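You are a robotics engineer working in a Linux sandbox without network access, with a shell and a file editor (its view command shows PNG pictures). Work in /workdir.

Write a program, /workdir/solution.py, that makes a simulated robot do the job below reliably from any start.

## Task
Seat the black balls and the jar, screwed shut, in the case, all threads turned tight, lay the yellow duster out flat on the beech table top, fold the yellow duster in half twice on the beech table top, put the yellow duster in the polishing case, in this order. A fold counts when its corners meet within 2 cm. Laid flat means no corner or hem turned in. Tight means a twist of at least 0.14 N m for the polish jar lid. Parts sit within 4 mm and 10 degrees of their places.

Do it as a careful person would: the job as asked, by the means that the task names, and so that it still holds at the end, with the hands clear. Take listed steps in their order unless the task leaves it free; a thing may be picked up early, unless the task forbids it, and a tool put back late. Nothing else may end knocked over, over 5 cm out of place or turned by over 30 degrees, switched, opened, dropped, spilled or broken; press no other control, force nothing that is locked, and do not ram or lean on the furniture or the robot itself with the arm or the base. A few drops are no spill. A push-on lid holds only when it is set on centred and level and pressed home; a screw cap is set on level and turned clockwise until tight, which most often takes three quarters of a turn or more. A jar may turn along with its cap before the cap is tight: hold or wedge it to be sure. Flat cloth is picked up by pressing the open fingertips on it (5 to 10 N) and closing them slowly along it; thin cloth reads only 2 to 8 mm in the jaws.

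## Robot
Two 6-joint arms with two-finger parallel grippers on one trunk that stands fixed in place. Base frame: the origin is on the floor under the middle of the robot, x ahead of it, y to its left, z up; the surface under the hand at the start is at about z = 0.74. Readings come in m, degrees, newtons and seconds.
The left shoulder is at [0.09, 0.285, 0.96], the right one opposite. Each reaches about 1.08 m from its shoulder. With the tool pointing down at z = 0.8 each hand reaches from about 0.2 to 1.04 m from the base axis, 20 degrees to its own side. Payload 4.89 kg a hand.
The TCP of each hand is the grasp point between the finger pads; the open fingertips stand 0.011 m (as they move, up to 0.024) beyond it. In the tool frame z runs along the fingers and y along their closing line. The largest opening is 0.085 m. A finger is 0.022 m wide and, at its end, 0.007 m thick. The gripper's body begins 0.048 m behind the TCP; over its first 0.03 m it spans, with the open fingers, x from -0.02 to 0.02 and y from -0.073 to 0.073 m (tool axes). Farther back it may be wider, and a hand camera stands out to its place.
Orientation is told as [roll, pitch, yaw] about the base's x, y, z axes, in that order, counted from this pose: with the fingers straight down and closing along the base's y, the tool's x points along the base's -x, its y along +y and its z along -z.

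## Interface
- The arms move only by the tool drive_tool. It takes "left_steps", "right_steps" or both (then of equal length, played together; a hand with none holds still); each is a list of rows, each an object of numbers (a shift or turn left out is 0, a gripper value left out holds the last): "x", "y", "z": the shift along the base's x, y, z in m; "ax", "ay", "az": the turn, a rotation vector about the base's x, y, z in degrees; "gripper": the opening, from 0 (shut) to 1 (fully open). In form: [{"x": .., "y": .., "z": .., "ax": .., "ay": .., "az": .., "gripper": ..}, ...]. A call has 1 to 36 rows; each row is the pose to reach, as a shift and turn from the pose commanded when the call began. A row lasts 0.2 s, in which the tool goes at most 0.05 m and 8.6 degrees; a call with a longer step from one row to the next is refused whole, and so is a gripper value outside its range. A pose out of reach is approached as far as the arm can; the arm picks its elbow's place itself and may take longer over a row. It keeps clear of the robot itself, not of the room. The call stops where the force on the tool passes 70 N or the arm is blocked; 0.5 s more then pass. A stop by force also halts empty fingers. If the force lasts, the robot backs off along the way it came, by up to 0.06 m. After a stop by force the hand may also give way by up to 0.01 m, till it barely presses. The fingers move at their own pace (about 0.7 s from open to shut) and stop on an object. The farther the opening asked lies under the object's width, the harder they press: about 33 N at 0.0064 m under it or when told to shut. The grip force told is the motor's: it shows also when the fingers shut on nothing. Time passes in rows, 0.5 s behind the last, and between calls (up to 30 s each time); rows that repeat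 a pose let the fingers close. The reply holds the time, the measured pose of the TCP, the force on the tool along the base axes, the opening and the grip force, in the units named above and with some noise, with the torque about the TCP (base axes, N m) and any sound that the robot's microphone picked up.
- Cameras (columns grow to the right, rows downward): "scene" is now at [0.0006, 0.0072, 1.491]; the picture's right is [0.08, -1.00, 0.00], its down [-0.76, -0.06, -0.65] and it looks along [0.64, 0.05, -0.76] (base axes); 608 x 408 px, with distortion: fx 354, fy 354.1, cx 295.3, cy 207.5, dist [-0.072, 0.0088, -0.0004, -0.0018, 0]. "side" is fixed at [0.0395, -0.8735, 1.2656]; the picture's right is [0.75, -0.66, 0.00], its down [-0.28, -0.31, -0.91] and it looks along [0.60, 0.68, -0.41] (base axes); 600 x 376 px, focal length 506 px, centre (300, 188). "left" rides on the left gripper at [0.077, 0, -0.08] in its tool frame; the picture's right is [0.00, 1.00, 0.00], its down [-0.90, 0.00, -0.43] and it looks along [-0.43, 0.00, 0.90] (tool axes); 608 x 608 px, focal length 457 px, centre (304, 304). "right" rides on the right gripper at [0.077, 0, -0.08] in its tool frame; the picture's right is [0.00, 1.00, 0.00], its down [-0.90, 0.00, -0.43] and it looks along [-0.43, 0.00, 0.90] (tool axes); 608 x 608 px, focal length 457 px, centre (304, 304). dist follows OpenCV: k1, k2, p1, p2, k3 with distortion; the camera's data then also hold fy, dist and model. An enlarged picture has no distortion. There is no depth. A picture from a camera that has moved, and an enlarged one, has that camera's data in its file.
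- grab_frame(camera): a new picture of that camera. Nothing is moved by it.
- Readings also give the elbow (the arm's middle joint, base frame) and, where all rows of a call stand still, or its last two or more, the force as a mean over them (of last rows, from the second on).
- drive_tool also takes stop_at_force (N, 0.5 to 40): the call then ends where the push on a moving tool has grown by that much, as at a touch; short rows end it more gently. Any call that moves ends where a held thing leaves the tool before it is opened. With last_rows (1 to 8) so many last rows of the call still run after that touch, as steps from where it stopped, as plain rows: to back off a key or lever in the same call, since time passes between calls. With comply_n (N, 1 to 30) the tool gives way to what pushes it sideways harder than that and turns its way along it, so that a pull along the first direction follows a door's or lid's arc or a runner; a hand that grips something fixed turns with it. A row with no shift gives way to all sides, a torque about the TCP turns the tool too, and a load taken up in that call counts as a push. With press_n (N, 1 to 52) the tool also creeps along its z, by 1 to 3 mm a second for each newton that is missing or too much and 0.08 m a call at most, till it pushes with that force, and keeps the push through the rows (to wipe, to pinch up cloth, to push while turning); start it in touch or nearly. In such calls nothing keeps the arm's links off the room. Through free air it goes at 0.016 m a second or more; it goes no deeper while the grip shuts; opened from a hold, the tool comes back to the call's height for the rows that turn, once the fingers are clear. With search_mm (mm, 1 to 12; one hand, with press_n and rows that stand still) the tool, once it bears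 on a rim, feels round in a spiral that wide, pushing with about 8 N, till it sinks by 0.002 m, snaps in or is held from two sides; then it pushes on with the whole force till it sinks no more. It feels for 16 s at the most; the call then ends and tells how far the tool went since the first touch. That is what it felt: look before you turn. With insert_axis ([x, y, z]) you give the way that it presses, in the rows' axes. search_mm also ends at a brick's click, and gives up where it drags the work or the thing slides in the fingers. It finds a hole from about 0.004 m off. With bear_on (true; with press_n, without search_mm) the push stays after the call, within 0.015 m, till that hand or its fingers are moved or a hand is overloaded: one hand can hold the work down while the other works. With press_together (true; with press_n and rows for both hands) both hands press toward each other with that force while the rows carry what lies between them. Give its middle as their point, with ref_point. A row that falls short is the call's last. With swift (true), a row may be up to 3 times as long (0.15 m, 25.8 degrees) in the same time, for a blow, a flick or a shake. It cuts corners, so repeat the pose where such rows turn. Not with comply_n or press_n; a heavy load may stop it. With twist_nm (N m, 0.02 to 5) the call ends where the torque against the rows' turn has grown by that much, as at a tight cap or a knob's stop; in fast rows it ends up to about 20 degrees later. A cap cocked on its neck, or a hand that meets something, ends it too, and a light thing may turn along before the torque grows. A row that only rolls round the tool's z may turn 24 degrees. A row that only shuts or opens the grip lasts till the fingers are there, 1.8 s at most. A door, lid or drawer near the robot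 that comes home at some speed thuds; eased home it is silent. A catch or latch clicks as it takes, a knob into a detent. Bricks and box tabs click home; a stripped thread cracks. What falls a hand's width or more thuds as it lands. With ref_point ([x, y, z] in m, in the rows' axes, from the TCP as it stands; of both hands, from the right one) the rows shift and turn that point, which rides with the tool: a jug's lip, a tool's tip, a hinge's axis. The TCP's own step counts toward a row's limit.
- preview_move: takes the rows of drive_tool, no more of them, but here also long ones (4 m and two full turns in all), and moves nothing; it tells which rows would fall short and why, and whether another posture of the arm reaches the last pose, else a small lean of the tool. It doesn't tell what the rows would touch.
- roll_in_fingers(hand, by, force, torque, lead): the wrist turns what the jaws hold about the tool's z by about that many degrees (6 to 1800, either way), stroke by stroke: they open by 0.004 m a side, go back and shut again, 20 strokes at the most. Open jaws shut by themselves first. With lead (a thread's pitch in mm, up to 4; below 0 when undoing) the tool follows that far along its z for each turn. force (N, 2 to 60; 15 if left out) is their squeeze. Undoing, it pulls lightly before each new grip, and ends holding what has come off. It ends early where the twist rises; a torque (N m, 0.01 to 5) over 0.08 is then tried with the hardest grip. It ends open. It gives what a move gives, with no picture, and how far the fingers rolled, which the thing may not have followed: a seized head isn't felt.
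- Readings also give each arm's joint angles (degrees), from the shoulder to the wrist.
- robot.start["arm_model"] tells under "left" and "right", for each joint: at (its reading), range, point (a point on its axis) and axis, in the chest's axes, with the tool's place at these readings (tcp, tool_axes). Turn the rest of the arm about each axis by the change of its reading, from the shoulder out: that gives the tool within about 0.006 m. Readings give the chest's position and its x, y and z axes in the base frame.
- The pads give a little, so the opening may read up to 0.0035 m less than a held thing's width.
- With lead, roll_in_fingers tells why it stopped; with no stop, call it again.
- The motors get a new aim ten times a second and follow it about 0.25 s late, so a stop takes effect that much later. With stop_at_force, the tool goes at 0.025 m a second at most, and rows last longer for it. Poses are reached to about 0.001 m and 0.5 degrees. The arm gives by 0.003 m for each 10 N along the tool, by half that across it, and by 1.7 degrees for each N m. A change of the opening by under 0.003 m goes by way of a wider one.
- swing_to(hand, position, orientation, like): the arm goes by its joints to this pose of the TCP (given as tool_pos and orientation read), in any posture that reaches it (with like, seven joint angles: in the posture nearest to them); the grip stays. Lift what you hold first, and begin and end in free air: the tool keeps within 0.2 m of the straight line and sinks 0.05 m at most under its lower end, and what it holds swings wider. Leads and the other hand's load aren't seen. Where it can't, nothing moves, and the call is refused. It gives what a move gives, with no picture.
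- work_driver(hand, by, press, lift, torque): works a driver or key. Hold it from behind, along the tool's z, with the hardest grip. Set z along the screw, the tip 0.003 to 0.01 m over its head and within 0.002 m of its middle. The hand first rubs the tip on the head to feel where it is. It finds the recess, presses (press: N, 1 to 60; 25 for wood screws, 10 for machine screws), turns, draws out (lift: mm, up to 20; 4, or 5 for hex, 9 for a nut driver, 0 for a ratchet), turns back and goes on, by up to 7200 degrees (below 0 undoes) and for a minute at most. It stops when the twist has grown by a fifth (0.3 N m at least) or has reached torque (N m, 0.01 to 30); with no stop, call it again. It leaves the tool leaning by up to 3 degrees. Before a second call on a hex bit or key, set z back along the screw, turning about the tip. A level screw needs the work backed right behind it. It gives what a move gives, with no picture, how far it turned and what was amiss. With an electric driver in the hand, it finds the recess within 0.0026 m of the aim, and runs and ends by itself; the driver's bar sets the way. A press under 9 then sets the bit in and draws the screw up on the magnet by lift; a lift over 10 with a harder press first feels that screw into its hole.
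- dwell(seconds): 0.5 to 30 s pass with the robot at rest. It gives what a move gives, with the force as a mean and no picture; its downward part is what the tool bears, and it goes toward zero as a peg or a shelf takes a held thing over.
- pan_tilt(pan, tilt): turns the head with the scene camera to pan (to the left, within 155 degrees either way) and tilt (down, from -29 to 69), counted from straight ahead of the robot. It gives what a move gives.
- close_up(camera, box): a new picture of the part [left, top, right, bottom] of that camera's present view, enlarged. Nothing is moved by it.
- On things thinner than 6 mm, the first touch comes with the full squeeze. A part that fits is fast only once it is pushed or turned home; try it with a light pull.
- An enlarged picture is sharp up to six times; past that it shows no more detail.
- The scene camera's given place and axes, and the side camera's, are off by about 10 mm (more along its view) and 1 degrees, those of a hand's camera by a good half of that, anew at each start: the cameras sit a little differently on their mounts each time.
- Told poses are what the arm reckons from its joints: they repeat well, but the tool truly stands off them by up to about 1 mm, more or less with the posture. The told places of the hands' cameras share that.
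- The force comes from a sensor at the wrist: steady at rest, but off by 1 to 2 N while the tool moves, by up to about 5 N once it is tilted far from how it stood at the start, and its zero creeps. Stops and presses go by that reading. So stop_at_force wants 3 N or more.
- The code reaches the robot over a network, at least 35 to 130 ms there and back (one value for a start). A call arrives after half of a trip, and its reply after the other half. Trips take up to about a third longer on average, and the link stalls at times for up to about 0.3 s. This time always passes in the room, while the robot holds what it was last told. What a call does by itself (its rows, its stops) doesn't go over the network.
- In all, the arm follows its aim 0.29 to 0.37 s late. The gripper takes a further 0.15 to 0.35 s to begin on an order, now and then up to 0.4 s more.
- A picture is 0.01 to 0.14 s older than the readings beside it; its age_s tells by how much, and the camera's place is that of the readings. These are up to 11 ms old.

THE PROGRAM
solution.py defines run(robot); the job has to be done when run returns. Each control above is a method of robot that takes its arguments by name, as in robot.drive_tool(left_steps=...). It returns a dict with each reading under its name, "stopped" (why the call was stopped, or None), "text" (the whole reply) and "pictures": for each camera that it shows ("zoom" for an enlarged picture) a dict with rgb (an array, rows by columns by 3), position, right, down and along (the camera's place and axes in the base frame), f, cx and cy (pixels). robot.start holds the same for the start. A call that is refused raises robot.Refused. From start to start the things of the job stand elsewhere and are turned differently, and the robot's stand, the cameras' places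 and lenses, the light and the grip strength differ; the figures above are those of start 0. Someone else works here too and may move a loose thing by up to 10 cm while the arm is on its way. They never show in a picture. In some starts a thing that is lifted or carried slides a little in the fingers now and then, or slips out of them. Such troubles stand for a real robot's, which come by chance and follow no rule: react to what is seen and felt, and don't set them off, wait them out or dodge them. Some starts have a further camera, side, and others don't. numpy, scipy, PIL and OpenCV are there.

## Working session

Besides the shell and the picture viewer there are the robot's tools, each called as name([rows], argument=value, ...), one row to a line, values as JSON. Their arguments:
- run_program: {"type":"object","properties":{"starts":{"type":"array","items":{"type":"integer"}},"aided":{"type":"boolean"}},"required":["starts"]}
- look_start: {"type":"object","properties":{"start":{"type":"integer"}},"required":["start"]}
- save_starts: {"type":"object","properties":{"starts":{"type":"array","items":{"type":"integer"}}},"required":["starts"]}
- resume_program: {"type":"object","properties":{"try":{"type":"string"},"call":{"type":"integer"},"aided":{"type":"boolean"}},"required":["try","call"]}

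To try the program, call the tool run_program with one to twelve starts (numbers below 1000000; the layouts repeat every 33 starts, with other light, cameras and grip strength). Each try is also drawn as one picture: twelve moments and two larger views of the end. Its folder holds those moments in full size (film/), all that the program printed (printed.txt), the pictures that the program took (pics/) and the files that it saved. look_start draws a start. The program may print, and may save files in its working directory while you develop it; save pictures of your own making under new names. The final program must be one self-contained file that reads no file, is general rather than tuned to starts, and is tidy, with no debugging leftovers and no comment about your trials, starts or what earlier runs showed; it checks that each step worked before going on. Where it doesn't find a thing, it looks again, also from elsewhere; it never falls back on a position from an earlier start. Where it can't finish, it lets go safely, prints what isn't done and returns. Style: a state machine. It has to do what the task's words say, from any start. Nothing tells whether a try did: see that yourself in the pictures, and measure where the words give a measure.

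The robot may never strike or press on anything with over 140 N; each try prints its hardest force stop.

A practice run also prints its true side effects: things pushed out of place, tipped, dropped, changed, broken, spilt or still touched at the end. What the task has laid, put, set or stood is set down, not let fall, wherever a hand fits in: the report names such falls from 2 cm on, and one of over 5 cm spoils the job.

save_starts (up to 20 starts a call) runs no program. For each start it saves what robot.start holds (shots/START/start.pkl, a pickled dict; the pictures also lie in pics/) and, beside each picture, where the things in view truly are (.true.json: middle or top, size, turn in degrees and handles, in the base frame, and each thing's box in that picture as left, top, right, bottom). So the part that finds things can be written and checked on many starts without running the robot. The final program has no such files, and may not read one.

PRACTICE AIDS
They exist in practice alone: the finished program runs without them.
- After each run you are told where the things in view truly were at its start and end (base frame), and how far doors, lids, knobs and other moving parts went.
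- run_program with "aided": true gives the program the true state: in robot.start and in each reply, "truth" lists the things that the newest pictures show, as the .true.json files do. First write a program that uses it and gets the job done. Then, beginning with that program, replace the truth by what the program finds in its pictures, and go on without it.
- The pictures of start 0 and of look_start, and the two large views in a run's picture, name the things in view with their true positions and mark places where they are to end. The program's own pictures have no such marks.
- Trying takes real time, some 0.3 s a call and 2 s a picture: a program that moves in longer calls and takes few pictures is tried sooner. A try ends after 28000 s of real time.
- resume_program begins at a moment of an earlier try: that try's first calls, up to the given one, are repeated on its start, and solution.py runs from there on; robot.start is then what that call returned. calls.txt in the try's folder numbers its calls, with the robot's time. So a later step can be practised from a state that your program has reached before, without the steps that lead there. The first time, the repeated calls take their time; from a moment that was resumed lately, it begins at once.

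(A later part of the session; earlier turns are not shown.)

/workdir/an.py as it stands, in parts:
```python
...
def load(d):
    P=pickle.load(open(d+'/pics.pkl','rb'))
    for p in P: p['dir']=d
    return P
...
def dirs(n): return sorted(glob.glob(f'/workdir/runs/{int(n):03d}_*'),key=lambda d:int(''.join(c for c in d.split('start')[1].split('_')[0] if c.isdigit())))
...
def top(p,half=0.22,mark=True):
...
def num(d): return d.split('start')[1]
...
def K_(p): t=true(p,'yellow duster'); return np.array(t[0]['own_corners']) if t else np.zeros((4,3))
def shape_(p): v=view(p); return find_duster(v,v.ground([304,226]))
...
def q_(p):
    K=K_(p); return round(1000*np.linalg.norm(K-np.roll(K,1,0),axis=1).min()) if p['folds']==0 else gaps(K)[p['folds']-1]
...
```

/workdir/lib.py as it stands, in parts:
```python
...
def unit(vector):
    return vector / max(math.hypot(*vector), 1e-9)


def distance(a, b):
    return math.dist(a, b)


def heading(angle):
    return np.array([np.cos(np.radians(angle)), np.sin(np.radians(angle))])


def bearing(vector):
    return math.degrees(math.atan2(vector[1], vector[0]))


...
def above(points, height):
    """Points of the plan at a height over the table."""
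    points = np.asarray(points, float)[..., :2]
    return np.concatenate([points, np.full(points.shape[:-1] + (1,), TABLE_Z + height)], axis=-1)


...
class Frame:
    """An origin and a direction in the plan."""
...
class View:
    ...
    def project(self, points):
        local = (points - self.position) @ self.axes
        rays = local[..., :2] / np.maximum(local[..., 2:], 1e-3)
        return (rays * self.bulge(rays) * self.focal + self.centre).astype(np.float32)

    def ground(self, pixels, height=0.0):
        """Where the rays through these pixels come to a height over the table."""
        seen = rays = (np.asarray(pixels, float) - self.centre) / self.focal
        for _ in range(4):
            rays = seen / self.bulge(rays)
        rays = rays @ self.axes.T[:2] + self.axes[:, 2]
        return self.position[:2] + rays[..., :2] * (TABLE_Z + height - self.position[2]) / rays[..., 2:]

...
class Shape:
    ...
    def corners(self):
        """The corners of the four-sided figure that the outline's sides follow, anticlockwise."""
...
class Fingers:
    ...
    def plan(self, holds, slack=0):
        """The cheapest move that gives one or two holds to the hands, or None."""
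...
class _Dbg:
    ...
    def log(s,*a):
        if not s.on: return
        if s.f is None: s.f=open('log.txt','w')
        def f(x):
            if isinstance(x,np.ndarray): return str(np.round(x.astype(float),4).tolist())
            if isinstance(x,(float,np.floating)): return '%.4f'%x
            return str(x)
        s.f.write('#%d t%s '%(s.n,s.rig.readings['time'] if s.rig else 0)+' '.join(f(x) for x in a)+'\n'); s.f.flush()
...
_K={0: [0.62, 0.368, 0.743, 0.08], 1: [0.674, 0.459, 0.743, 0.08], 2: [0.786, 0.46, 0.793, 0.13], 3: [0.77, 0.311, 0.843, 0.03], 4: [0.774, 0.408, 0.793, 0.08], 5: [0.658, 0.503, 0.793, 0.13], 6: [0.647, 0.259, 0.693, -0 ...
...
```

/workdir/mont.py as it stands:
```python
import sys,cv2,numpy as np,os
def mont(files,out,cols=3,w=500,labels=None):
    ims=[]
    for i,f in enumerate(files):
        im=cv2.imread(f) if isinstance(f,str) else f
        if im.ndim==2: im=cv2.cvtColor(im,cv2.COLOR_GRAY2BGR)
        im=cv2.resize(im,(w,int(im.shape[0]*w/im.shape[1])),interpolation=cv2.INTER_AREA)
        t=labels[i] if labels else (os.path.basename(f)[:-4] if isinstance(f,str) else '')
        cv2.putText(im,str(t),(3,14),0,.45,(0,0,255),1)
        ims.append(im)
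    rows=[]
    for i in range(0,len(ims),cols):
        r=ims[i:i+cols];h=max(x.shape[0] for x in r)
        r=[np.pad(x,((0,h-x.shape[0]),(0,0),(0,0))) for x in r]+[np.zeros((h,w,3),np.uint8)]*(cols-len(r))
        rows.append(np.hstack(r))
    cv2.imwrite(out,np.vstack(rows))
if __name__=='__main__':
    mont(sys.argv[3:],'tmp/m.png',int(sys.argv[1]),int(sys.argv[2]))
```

```bash
cd /workdir && cat > tmp/i4.py <<'E'
from an import *
ims=[];lab=[]
for n in map(int,os.environ.get('N','58 67').split()):
  for d in dirs(n):
    A=[p for p in load(d) if p['tag']=='duster']
    for i,p in enumerate(A):
        if p['folds']==2 and 'sides' in p:
            K=K_(p); prev=A[i-1].get('op')
            if prev=='slide': continue
            S=pickle.load(open(d+'/snaps.pkl','rb'))[p['n']]['spines']
            ax=np.array([heading(a) for a in S]); o=np.argsort(K[:,2]); L=(K[o,:2]-K[o[0],:2])@ax.T*1000
            print(num(d),p['n'],prev,'->',p.get('op'),'gap',q_(p),'xy',round(cdist(K[:,:2],K[:,:2]).max()*1000),np.round(p['sides']*1000),'dent',round(p['dent']*1000),'step',round(p['step']*1000),[(round(a),round(b),round(z*1000-740)) for (a,b),z in zip(L,K[o,2])])
            if n==67 and num(d) in('254','239','251','232','260') : ims.append(top(p,.11)); lab.append('%s #%d %s %d'%(num(d),p['n'],prev,q_(p)))
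mont(ims,'tmp/m.png',5,330,lab)
E
python3 - < tmp/i4.py
```

```text
198 445 fold2 -> single gap 8 xy 6 [146. 147. 148. 148.] dent 2 step 22 [(0, 0, 1), (4, -1, 3), (5, 3, 4), (4, 2, 8)]
200 342 fold2 -> single gap 9 xy 7 [145. 146. 149. 150.] dent 3 step 36 [(0, 0, 1), (4, -3, 5), (6, -3, 6), (5, -5, 7)]
200 511 fold2 -> single gap 6 xy 3 [146. 147. 148. 148.] dent 2 step 18 [(0, 0, 1), (-1, 2, 1), (2, 2, 3), (0, 3, 6)]
202 323 fold2 -> slide gap 10 xy 6 [145. 147. 147. 150.] dent 3 step 0 [(0, 0, 1), (3, 5, 2), (4, 4, 6), (-2, 5, 9)]
202 357 stow -> None gap 12 xy 12 [124. 127. 134. 153.] dent 7 step 9 [(0, 0, 6), (9, 3, 7), (8, 3, 10), (0, 11, 10)]
205 365 fold2 -> slide gap 8 xy 7 [145. 146. 147. 150.] dent 2 step 0 [(0, 0, 1), (2, 1, 2), (1, 3, 2), (1, 7, 4)]
205 399 stow -> None gap 11 xy 11 [138. 141. 147. 152.] dent 5 step 0 [(0, 0, 6), (5, 0, 7), (1, -1, 7), (0, 10, 9)]
208 262 fold2 -> slide gap 10 xy 10 [146. 150. 150. 152.] dent 5 step 6 [(0, 0, 2), (0, 6, 5), (3, -4, 7), (6, 2, 7)]
211 342 fold2 -> slide gap 6 xy 4 [145. 147. 147. 149.] dent 6 step 0 [(0, 0, 7), (-3, -2, 11), (-1, -4, 11), (-3, -3, 11)]
211 382 stow -> None gap 5 xy 5 [126. 132. 153. 154.] dent 12 step 5 [(0, 0, 11), (1, 0, 13), (3, -3, 13), (-2, -2, 13)]
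214 249 fold2 -> slide gap 8 xy 8 [145. 151. 152. 152.] dent 2 step 4 [(0, 0, 1), (1, -4, 1), (6, 1, 3), (6, -5, 4)]
214 283 stow -> None gap 11 xy 11 [122. 138. 142. 156.] dent 7 step 2 [(0, 0, 6), (-9, -4, 6), (-8, 3, 7), (-11, 2, 8)]
217 303 fold2 -> slide gap 12 xy 10 [146. 146. 147. 151.] dent 1 step 2 [(0, 0, 1), (1, 4, 4), (3, 5, 5), (2, 10, 8)]
217 343 stow -> None gap 11 xy 10 [137. 145. 152. 153.] dent 6 step 0 [(0, 0, 6), (7, -2, 9), (3, 2, 9), (7, 7, 11)]
220 319 fold2 -> single gap 11 xy 11 [143. 146. 150. 150.] dent 1 step 29 [(0, 0, 1), (1, -3, 1), (11, 0, 3), (5, -2, 8)]
220 509 fold2 -> slide gap 18 xy 16 [146. 147. 150. 157.] dent 2 step 10 [(0, 0, 1), (4, 0, 2), (14, -3, 7), (16, -2, 8)]
220 543 stow -> None gap 9 xy 9 [118. 130. 151. 151.] dent 12 step 10 [(0, 0, 6), (1, -2, 6), (8, -3, 8), (7, -1, 9)]
223 439 fold2 -> single gap 29 xy 16 [147. 150. 150. 154.] dent 5 step 21 [(0, 0, 1), (3, 1, 4), (9, -1, 5), (10, 13, 25)]
226 351 fold2 -> single gap 16 xy 13 [144. 147. 148. 150.] dent 1 step 25 [(0, 0, 1), (3, 4, 4), (8, 2, 5), (11, 6, 11)]
226 529 fold2 -> slide gap 13 xy 13 [147. 147. 148. 151.] dent 2 step 7 [(0, 0, 2), (0, 6, 3), (10, -1, 4), (10, 8, 6)]
226 569 stow -> None gap 19 xy 19 [137. 147. 155. 156.] dent 9 step 14 [(0, 0, 6), (6, 1, 9), (18, -4, 10), (15, 8, 10)]
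229 321 fold2 -> single gap 28 xy 27 [145. 147. 149. 153.] dent 6 step 39 [(0, 0, 1), (4, 0, 2), (21, -9, 5), (10, 16, 10)]
232 331 fold2 -> sweep gap 19 xy 19 [143. 146. 153. 153.] dent 8 step 70 [(0, 0, 1), (8, 2, 2), (17, -8, 3), (4, -2, 11)]
232 341 sweep -> slide gap 19 xy 19 [146. 148. 153. 156.] dent 8 step 7 [(0, 0, 1), (9, 2, 2), (17, -8, 3), (6, -4, 6)]
232 374 stow -> None gap 16 xy 16 [137. 144. 151. 156.] dent 15 step 14 [(0, 0, 6), (-2, 4, 7), (-13, 10, 7), (-2, -2, 9)]
234 306 fold2 -> slide gap 9 xy 8 [146. 148. 150. 150.] dent -1 step 0 [(0, 0, 1), (1, 2, 2), (6, 6, 3), (4, 5, 4)]
234 339 stow -> None gap 10 xy 10 [135. 136. 151. 153.] dent 6 step 0 [(0, 0, 6), (2, -2, 6), (6, 6, 7), (2, 8, 8)]
236 285 fold2 -> slide gap 12 xy 9 [147. 147. 150. 155.] dent 2 step 7 [(0, 0, 1), (1, 0, 2), (9, 1, 9), (7, 0, 11)]
236 318 stow -> None gap 9 xy 8 [137. 140. 147. 153.] dent 5 step 0 [(0, 0, 6), (-1, 5, 6), (7, 4, 11), (6, 3, 12)]
239 309 fold2 -> sweep gap 15 xy 11 [145. 147. 148. 149.] dent 1 step 53 [(0, 0, 1), (1, -4, 1), (10, 2, 3), (9, 0, 13)]
239 319 sweep -> sweep gap 16 xy 12 [144. 147. 148. 149.] dent 1 step 57 [(0, 0, 1), (1, -4, 1), (12, 1, 3), (10, 0, 13)]
239 329 sweep -> single gap 69 xy 69 [146. 146. 147. 172.] dent 4 step 71 [(0, 0, 1), (3, -4, 1), (66, 19, 3), (46, 18, 9)]
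239 500 fold2 -> slide gap 11 xy 11 [145. 148. 149. 151.] dent 3 step 0 [(0, 0, 2), (-1, 11, 2), (-5, 2, 3), (-1, 6, 4)]
239 533 stow -> None gap 18 xy 18 [107. 133. 135. 158.] dent 12 step 15 [(0, 0, 6), (5, 8, 7), (4, 0, 8), (-4, 16, 8)]
241 300 fold2 -> sweep gap 7 xy 5 [146. 146. 147. 149.] dent 3 step 69 [(0, 0, 1), (0, 1, 4), (5, -1, 5), (4, 0, 6)]
241 310 sweep -> slide gap 6 xy 6 [146. 147. 148. 152.] dent 3 step 6 [(0, 0, 1), (-1, 1, 4), (5, -1, 5), (4, -1, 6)]
241 343 stow -> None gap 9 xy 9 [134. 137. 148. 153.] dent 6 step 7 [(0, 0, 6), (1, 2, 7), (9, 3, 8), (6, 2, 9)]
245 265 fold2 -> slide gap 8 xy 5 [147. 148. 149. 150.] dent 1 step 0 [(0, 0, 1), (0, -2, 1), (2, 3, 4), (-1, 1, 8)]
245 298 stow -> None gap 10 xy 8 [134. 137. 146. 149.] dent 7 step 6 [(0, 0, 6), (0, -4, 6), (-1, 1, 8), (-5, 2, 12)]
251 255 fold2 -> slide gap 11 xy 9 [147. 147. 151. 152.] dent 1 step 7 [(0, 0, 1), (2, 0, 2), (9, 3, 3), (7, 1, 10)]
251 294 stow -> None gap 16 xy 13 [143. 147. 149. 156.] dent 5 step 15 [(0, 0, 6), (2, -5, 6), (5, 4, 8), (0, 8, 15)]
254 266 fold2 -> slide gap 18 xy 15 [147. 148. 150. 150.] dent 2 step 10 [(0, 0, 1), (-1, 3, 1), (2, 12, 6), (7, 13, 11)]
254 305 stow -> None gap 21 xy 19 [129. 145. 148. 153.] dent 6 step 0 [(0, 0, 6), (3, -1, 6), (2, 7, 11), (2, 18, 15)]
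257 261 fold2 -> slide gap 9 xy 6 [147. 147. 148. 150.] dent 2 step 4 [(0, 0, 1), (1, -2, 1), (2, 4, 3), (0, 3, 8)]
257 294 stow -> None gap 10 xy 9 [124. 138. 142. 156.] dent 6 step 0 [(0, 0, 6), (-3, -4, 6), (-1, 1, 8), (-4, 5, 11)]
260 478 fold2 -> slide gap 13 xy 9 [147. 147. 149. 151.] dent 1 step 0 [(0, 0, 1), (0, 1, 5), (9, 1, 9), (9, 0, 10)]
260 511 stow -> None gap 9 xy 8 [123. 135. 145. 155.] dent 9 step 5 [(0, 0, 6), (-2, -1, 9), (5, -2, 11), (6, 0, 12)]
```

View /workdir/tmp/m.png

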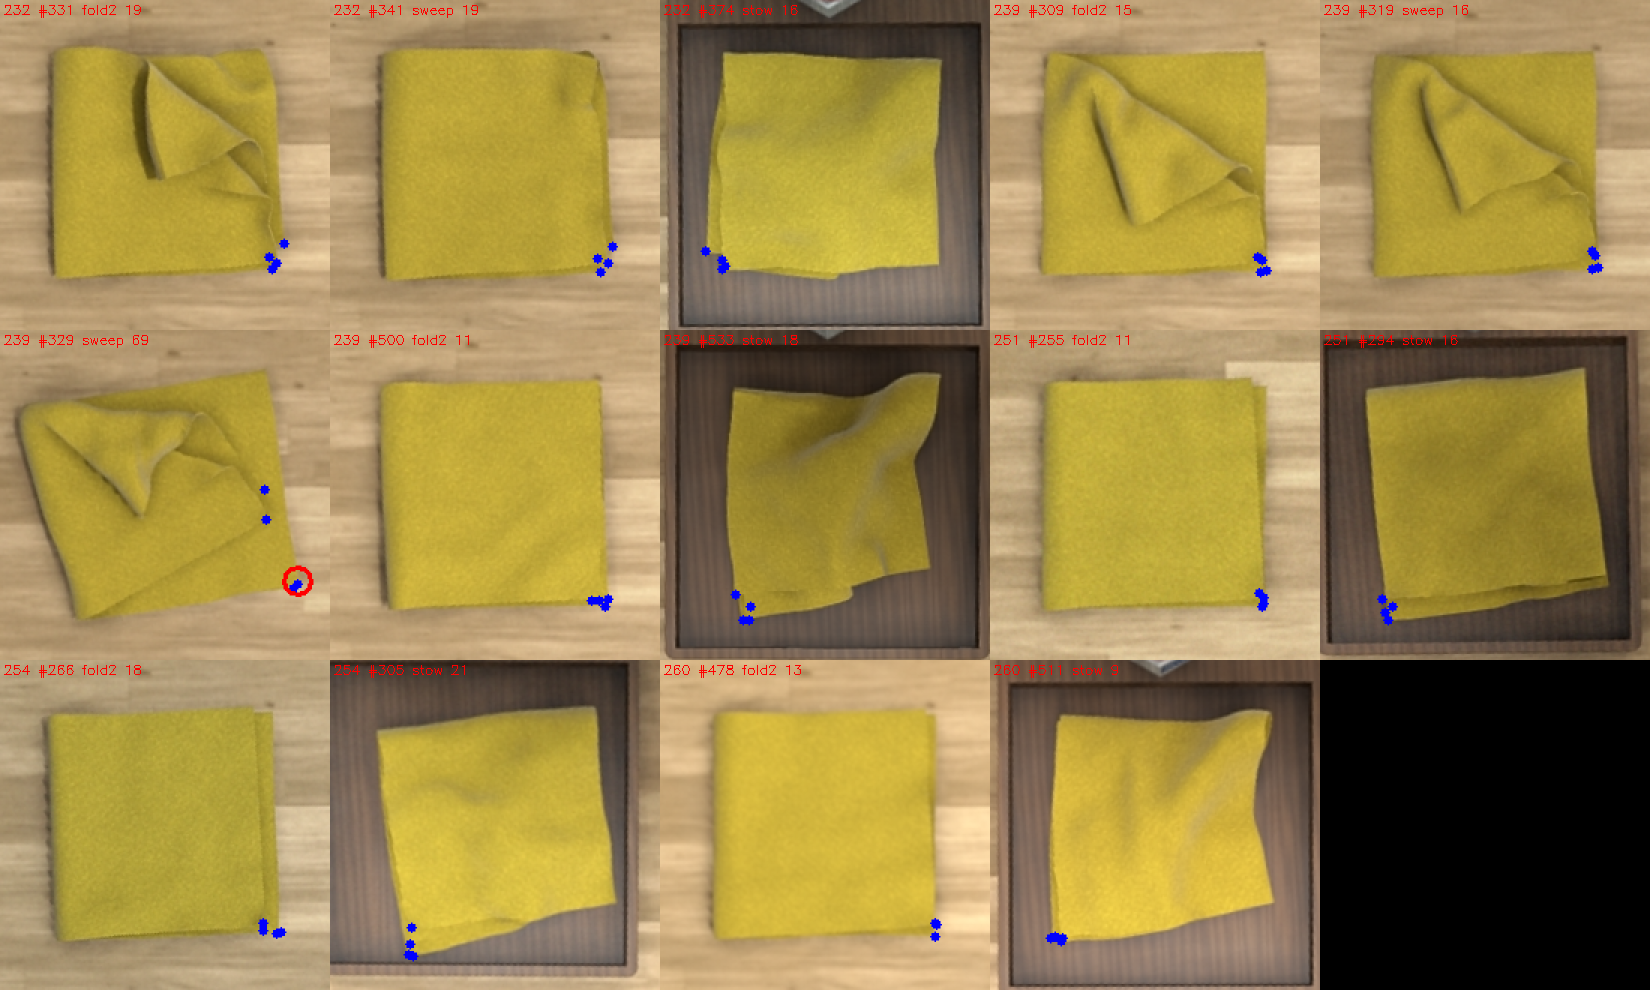

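```bash
cd /workdir && cat > tmp/i5.py <<'E'
from an import *
import lib
ims=[];lab=[];R=[]
for n in (58,67):
  for d in dirs(n):
    L=int(num(d))%33; k=lib._K[L]; T=Frame(k[2:],-45*(L==10)); SS=pickle.load(open(d+'/snaps.pkl','rb'))
    A=[p for p in load(d) if p['tag']=='duster']
    for i,p in enumerate(A[:-1]):
        q=A[i+1]
        if p.get('op')=='fold2' and q['folds']==2:
            inner,outer=p['picks']; way=unit(outer-inner); S=SS[q['n']]['spines']; ax=np.array([heading(a) for a in S])
            w0=heading(T.angle+90*round((bearing(way)-T.angle)/90)); edge=.292 if L==10 else .6
            K0=K_(p); K1=K_(q); al=(K0[:,:2]-T.origin)@w0-edge; o=np.argsort(al); lo,hi=o[:2],o[2:]
            off=(K1[hi,:2].mean(0)-K1[lo,:2].mean(0))@ax.T*1000
            h=SS[p['n']]['half'][0 if L==10 else 1]; length=h-(inner-np.array(SS[p['n']]['table'][0]))@w0
            moved=(K1[lo,:2].mean(0)-K0[lo,:2].mean(0))@ax.T*1000
            C=shape_(p).corners(); ci=C[np.argsort(C@way)[:2]]; co=C[np.argsort(C@way)[2:]]; ci=ci[np.argsort(ci@ax[0])]; co=co[np.argsort(co@ax[0])]
            flap=q.get('step',0)>.017
            print(num(d),'len %.0f meas %.0f'%(length*1e3,distance(inner,outer)*1e3),'corner-side len %.0f'%((co[0]-ci[0])@way*1e3),'inner skew %.0f'%((ci[0]-inner)@way*1e3),'true inner %s'%np.round((K0[lo,:2]-inner)@way*1e3),'over',np.round(al[hi]*1e3),np.round(K0[hi,2]*1e3-740),'gap %.0f'%((h+.005-edge+(np.array(SS[p['n']]['table'][0])-T.origin)@w0)*1e3),'off',np.round(off),'moved',np.round(moved),p['widths'],'FLAP'*flap)
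            ims.append(top(p,.17)); lab.append('%s #%d %s'%(num(d),p['n'],'FLAP'*flap))
mont(ims,'tmp/m.png',7,250,lab)
E
python3 - < tmp/i5.py
```

```text
198 len 267 meas 288 corner-side len 287 inner skew 1 true inner [2. 3.] over [17. 18.] [ 0. -9.] gap 0 off [3. 3.] moved [ 0. -1.] [[0.0023]] FLAP
200 len 268 meas 286 corner-side len 292 inner skew 0 true inner [4. 5.] over [17. 19.] [ -7. -16.] gap -2 off [ 3. -2.] moved [-1. -2.] [[0.0023]] FLAP
200 len 266 meas 285 corner-side len 289 inner skew -0 true inner [1. 3.] over [16. 18.] [-15.  -6.] gap -2 off [2. 1.] moved [-1. -1.] [[0.002]] FLAP
202 len 266 meas 289 corner-side len 293 inner skew -1 true inner [-3.  4.] over [22. 23.] [-9.  0.] gap 0 off [-0.  2.] moved [-2. -2.] [[0.0019]] 
205 len 266 meas 289 corner-side len 295 inner skew -2 true inner [-2.  5.] over [17. 22.] [-9. -5.] gap -2 off [0. 4.] moved [-0. -7.] [[0.0019]] 
208 len 267 meas 287 corner-side len 283 inner skew 1 true inner [ 2. 10.] over [18. 24.] [-17. -15.] gap 2 off [ 4. -4.] moved [-1. -4.] [[0.0021]] 
211 len 268 meas 292 corner-side len 296 inner skew -0 true inner [4. 7.] over [17. 21.] [-9. -7.] gap 0 off [-0. -2.] moved [-1. -2.] [[0.002]] 
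214 len 267 meas 290 corner-side len 291 inner skew -0 true inner [1. 6.] over [18. 20.] [ -4. -14.] gap -2 off [ 5. -0.] moved [-0. -0.] [[0.002]] 
217 len 266 meas 293 corner-side len 296 inner skew -1 true inner [-3.  2.] over [16. 18.] [-7. -7.] gap -2 off [2. 6.] moved [-1. -3.] [[0.002]] 
220 len 267 meas 286 corner-side len 286 inner skew -0 true inner [1. 3.] over [19. 21.] [ -7. -20.] gap 0 off [7. 1.] moved [ 0. -0.] [[0.0023]] FLAP
220 len 266 meas 282 corner-side len 282 inner skew 1 true inner [3. 3.] over [17. 18.] [-20. -15.] gap 0 off [13. -2.] moved [-1.  1.] [[0.0023]] 
223 len 268 meas 277 corner-side len 284 inner skew 1 true inner [3. 5.] over [ 6. 22.] [-26.  -8.] gap 4 off [8. 6.] moved [-1.  0.] [[0.0023]] FLAP
226 len 267 meas 281 corner-side len 283 inner skew 1 true inner [1. 5.] over [19. 24.] [-18.  -9.] gap 2 off [8. 2.] moved [-1. -1.] [[0.0104]] FLAP
226 len 267 meas 292 corner-side len 289 inner skew 0 true inner [-3.  4.] over [23. 29.] [-7. -5.] gap 2 off [10.  1.] moved [-1. -2.] [[0.002]] 
229 len 267 meas 287 corner-side len 295 inner skew 1 true inner [1. 1.] over [19. 25.] [-22.  11.] gap 2 off [13.  4.] moved [-4.  3.] [[0.0029]] FLAP
232 len 267 meas 284 corner-side len 284 inner skew -1 true inner [-3.  4.] over [12. 15.] [-25.  -5.] gap 0 off [-2.  4.] moved [-2. -3.] [[0.0021]] FLAP
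234 len 270 meas 288 corner-side len 288 inner skew 2 true inner [-1.  1.] over [19. 24.] [-1. -5.] gap 5 off [5. 4.] moved [-0. -2.] [[0.0023]] 
236 len 267 meas 284 corner-side len 288 inner skew 2 true inner [1. 1.] over [16. 23.] [-20. -10.] gap 2 off [7. 0.] moved [ 0. -1.] [[0.0024]] 
239 len 267 meas 285 corner-side len 295 inner skew -0 true inner [-2.  2.] over [13. 23.] [-25.  -4.] gap 2 off [9. 3.] moved [-1. -0.] [[0.0025]] FLAP
239 len 268 meas 288 corner-side len 287 inner skew -0 true inner [-2.  7.] over [19. 21.] [-15. -16.] gap 2 off [ 3. -3.] moved [0. 0.] [[0.002]] 
241 len 267 meas 287 corner-side len 290 inner skew 1 true inner [2. 3.] over [23. 26.] [-16.  -9.] gap 2 off [ 5. -1.] moved [-1. -1.] [[0.0019]] FLAP
245 len 266 meas 288 corner-side len 295 inner skew -0 true inner [-1.  2.] over [18. 20.] [-16.   8.] gap 0 off [1. 3.] moved [-1. -1.] [[0.002]] 
251 len 267 meas 284 corner-side len 289 inner skew 1 true inner [1. 1.] over [15. 21.] [-22. -10.] gap 2 off [7. 2.] moved [0. 0.] [[0.0021]] 
254 len 266 meas 282 corner-side len 285 inner skew -1 true inner [-2.  1.] over [13. 17.] [-16. -11.] gap 4 off [ 5. 11.] moved [ 1. -3.] [[0.002]] 
257 len 267 meas 284 corner-side len 292 inner skew 0 true inner [-3. -1.] over [15. 21.] [-18.  -9.] gap 2 off [1. 5.] moved [ 0. -1.] [[0.0023]] 
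260 len 268 meas 286 corner-side len 289 inner skew 2 true inner [2. 3.] over [17. 18.] [-19. -13.] gap 2 off [9. 0.] moved [ 0. -2.] [[0.0021]] 
```

View /workdir/tmp/m.png

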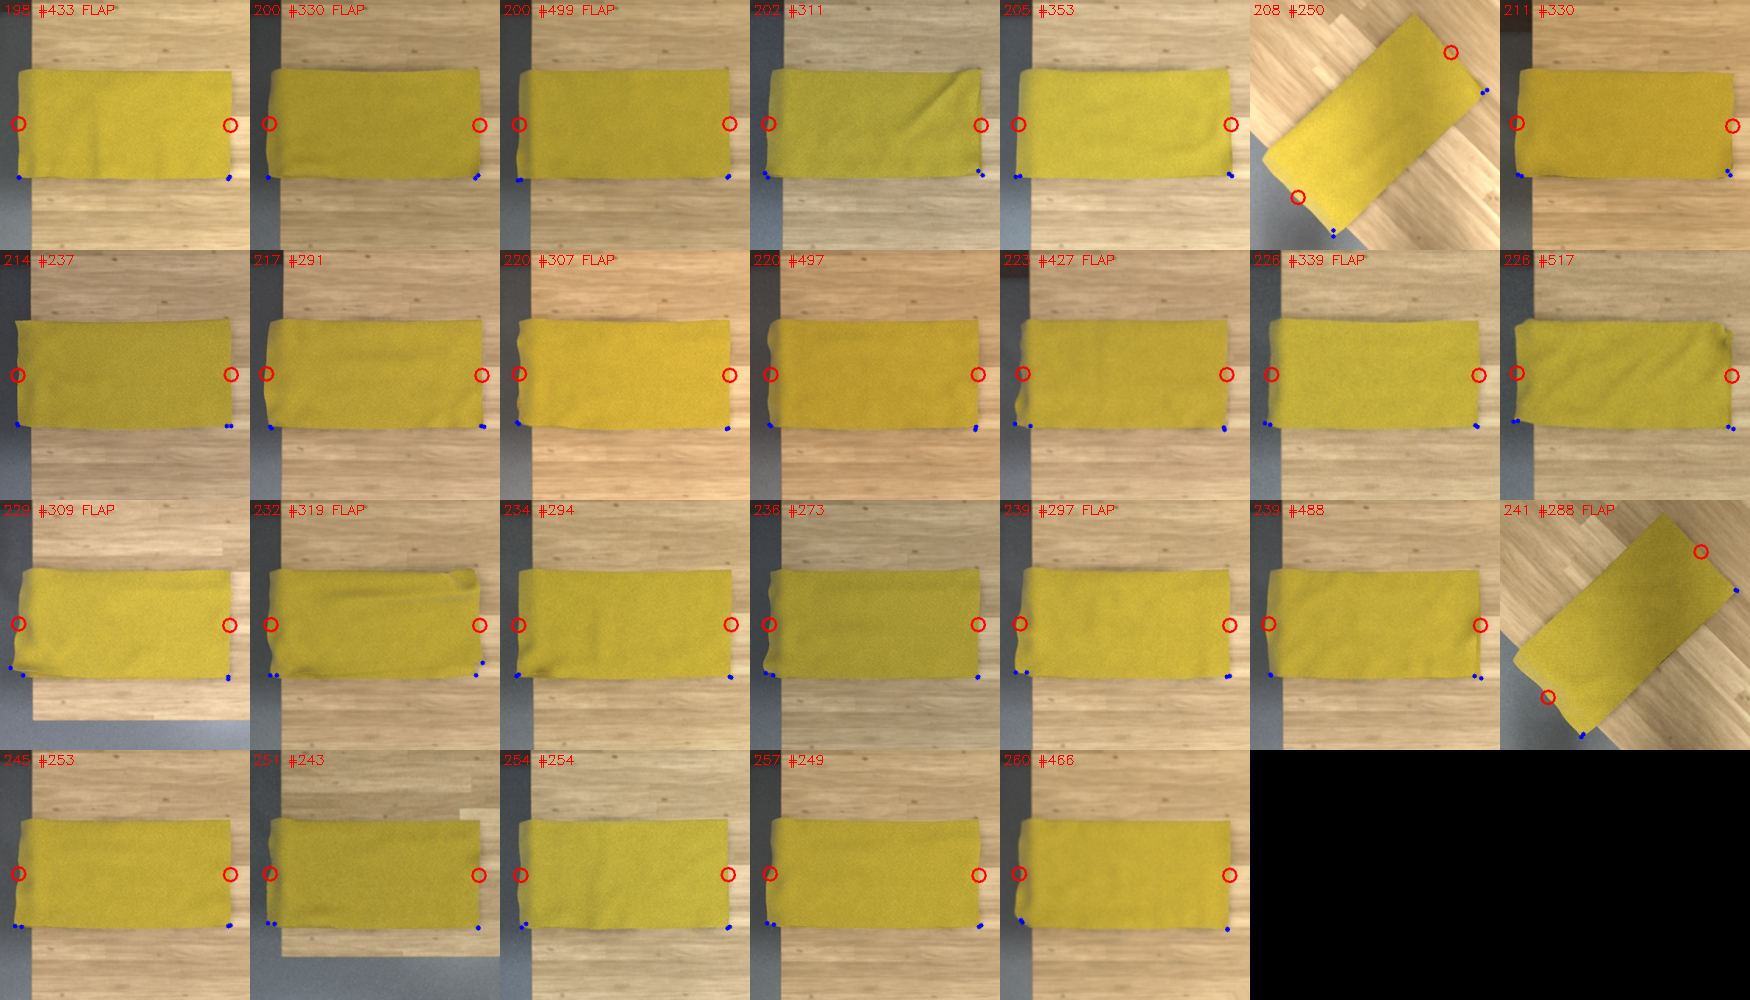

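```bash
cd /workdir && cat > tmp/i6.py <<'E'
from an import *
ims=[];lab=[];D=[]
for n in (58,67):
  for d in dirs(n):
    A=[p for p in load(d) if p['tag']=='duster']; SS=pickle.load(open(d+'/snaps.pkl','rb'))
    for i,p in enumerate(A):
        if p['folds']==2 and 'sides' in p and p['step']<.026 and A[i-1].get('op')!='slide':
            K=K_(p); S=SS[p['n']]['spines']; s=shape_(p); C=s.corners(); j=np.argmin(C@sum(map(heading,S)))
            a,b=unit(C[(j+1)%4]-C[j]),unit(C[j-1]-C[j]); v=s.plan.view
            st=np.arange(-.008,.07,.0005); G=C[j]+st[:,None,None]*a+st[None,:,None]*b
            im=cv2.remap(v.rgb,v.project(above(G,.002)),None,cv2.INTER_CUBIC)
            g=np.log(im[...,:2].sum(-1,dtype=np.float32)+16); m=np.median(g[60:,60:]); o=cv2.cvtColor(np.uint8(np.clip(150+(g-m)*700,0,255)),cv2.COLOR_GRAY2BGR)
            for r,k in enumerate(K[np.argsort(K[:,2])]):
                u=np.linalg.solve(np.c_[a,b],v.ground(v.project(k),.002)-C[j]); cv2.circle(o,(int((u[1]+.008)*2000),int((u[0]+.008)*2000)),1,[(255,0,0),(255,255,0),(0,200,0),(0,0,255)][r],-1)
            ims.append(o); lab.append('%s %s %d s%d'%(num(d),A[i-1].get('op'),q_(p),p['step']*1000))
mont(ims,'tmp/m.png',8,200,lab)
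E
python3 - < tmp/i6.py
```

```text
(no output)
```

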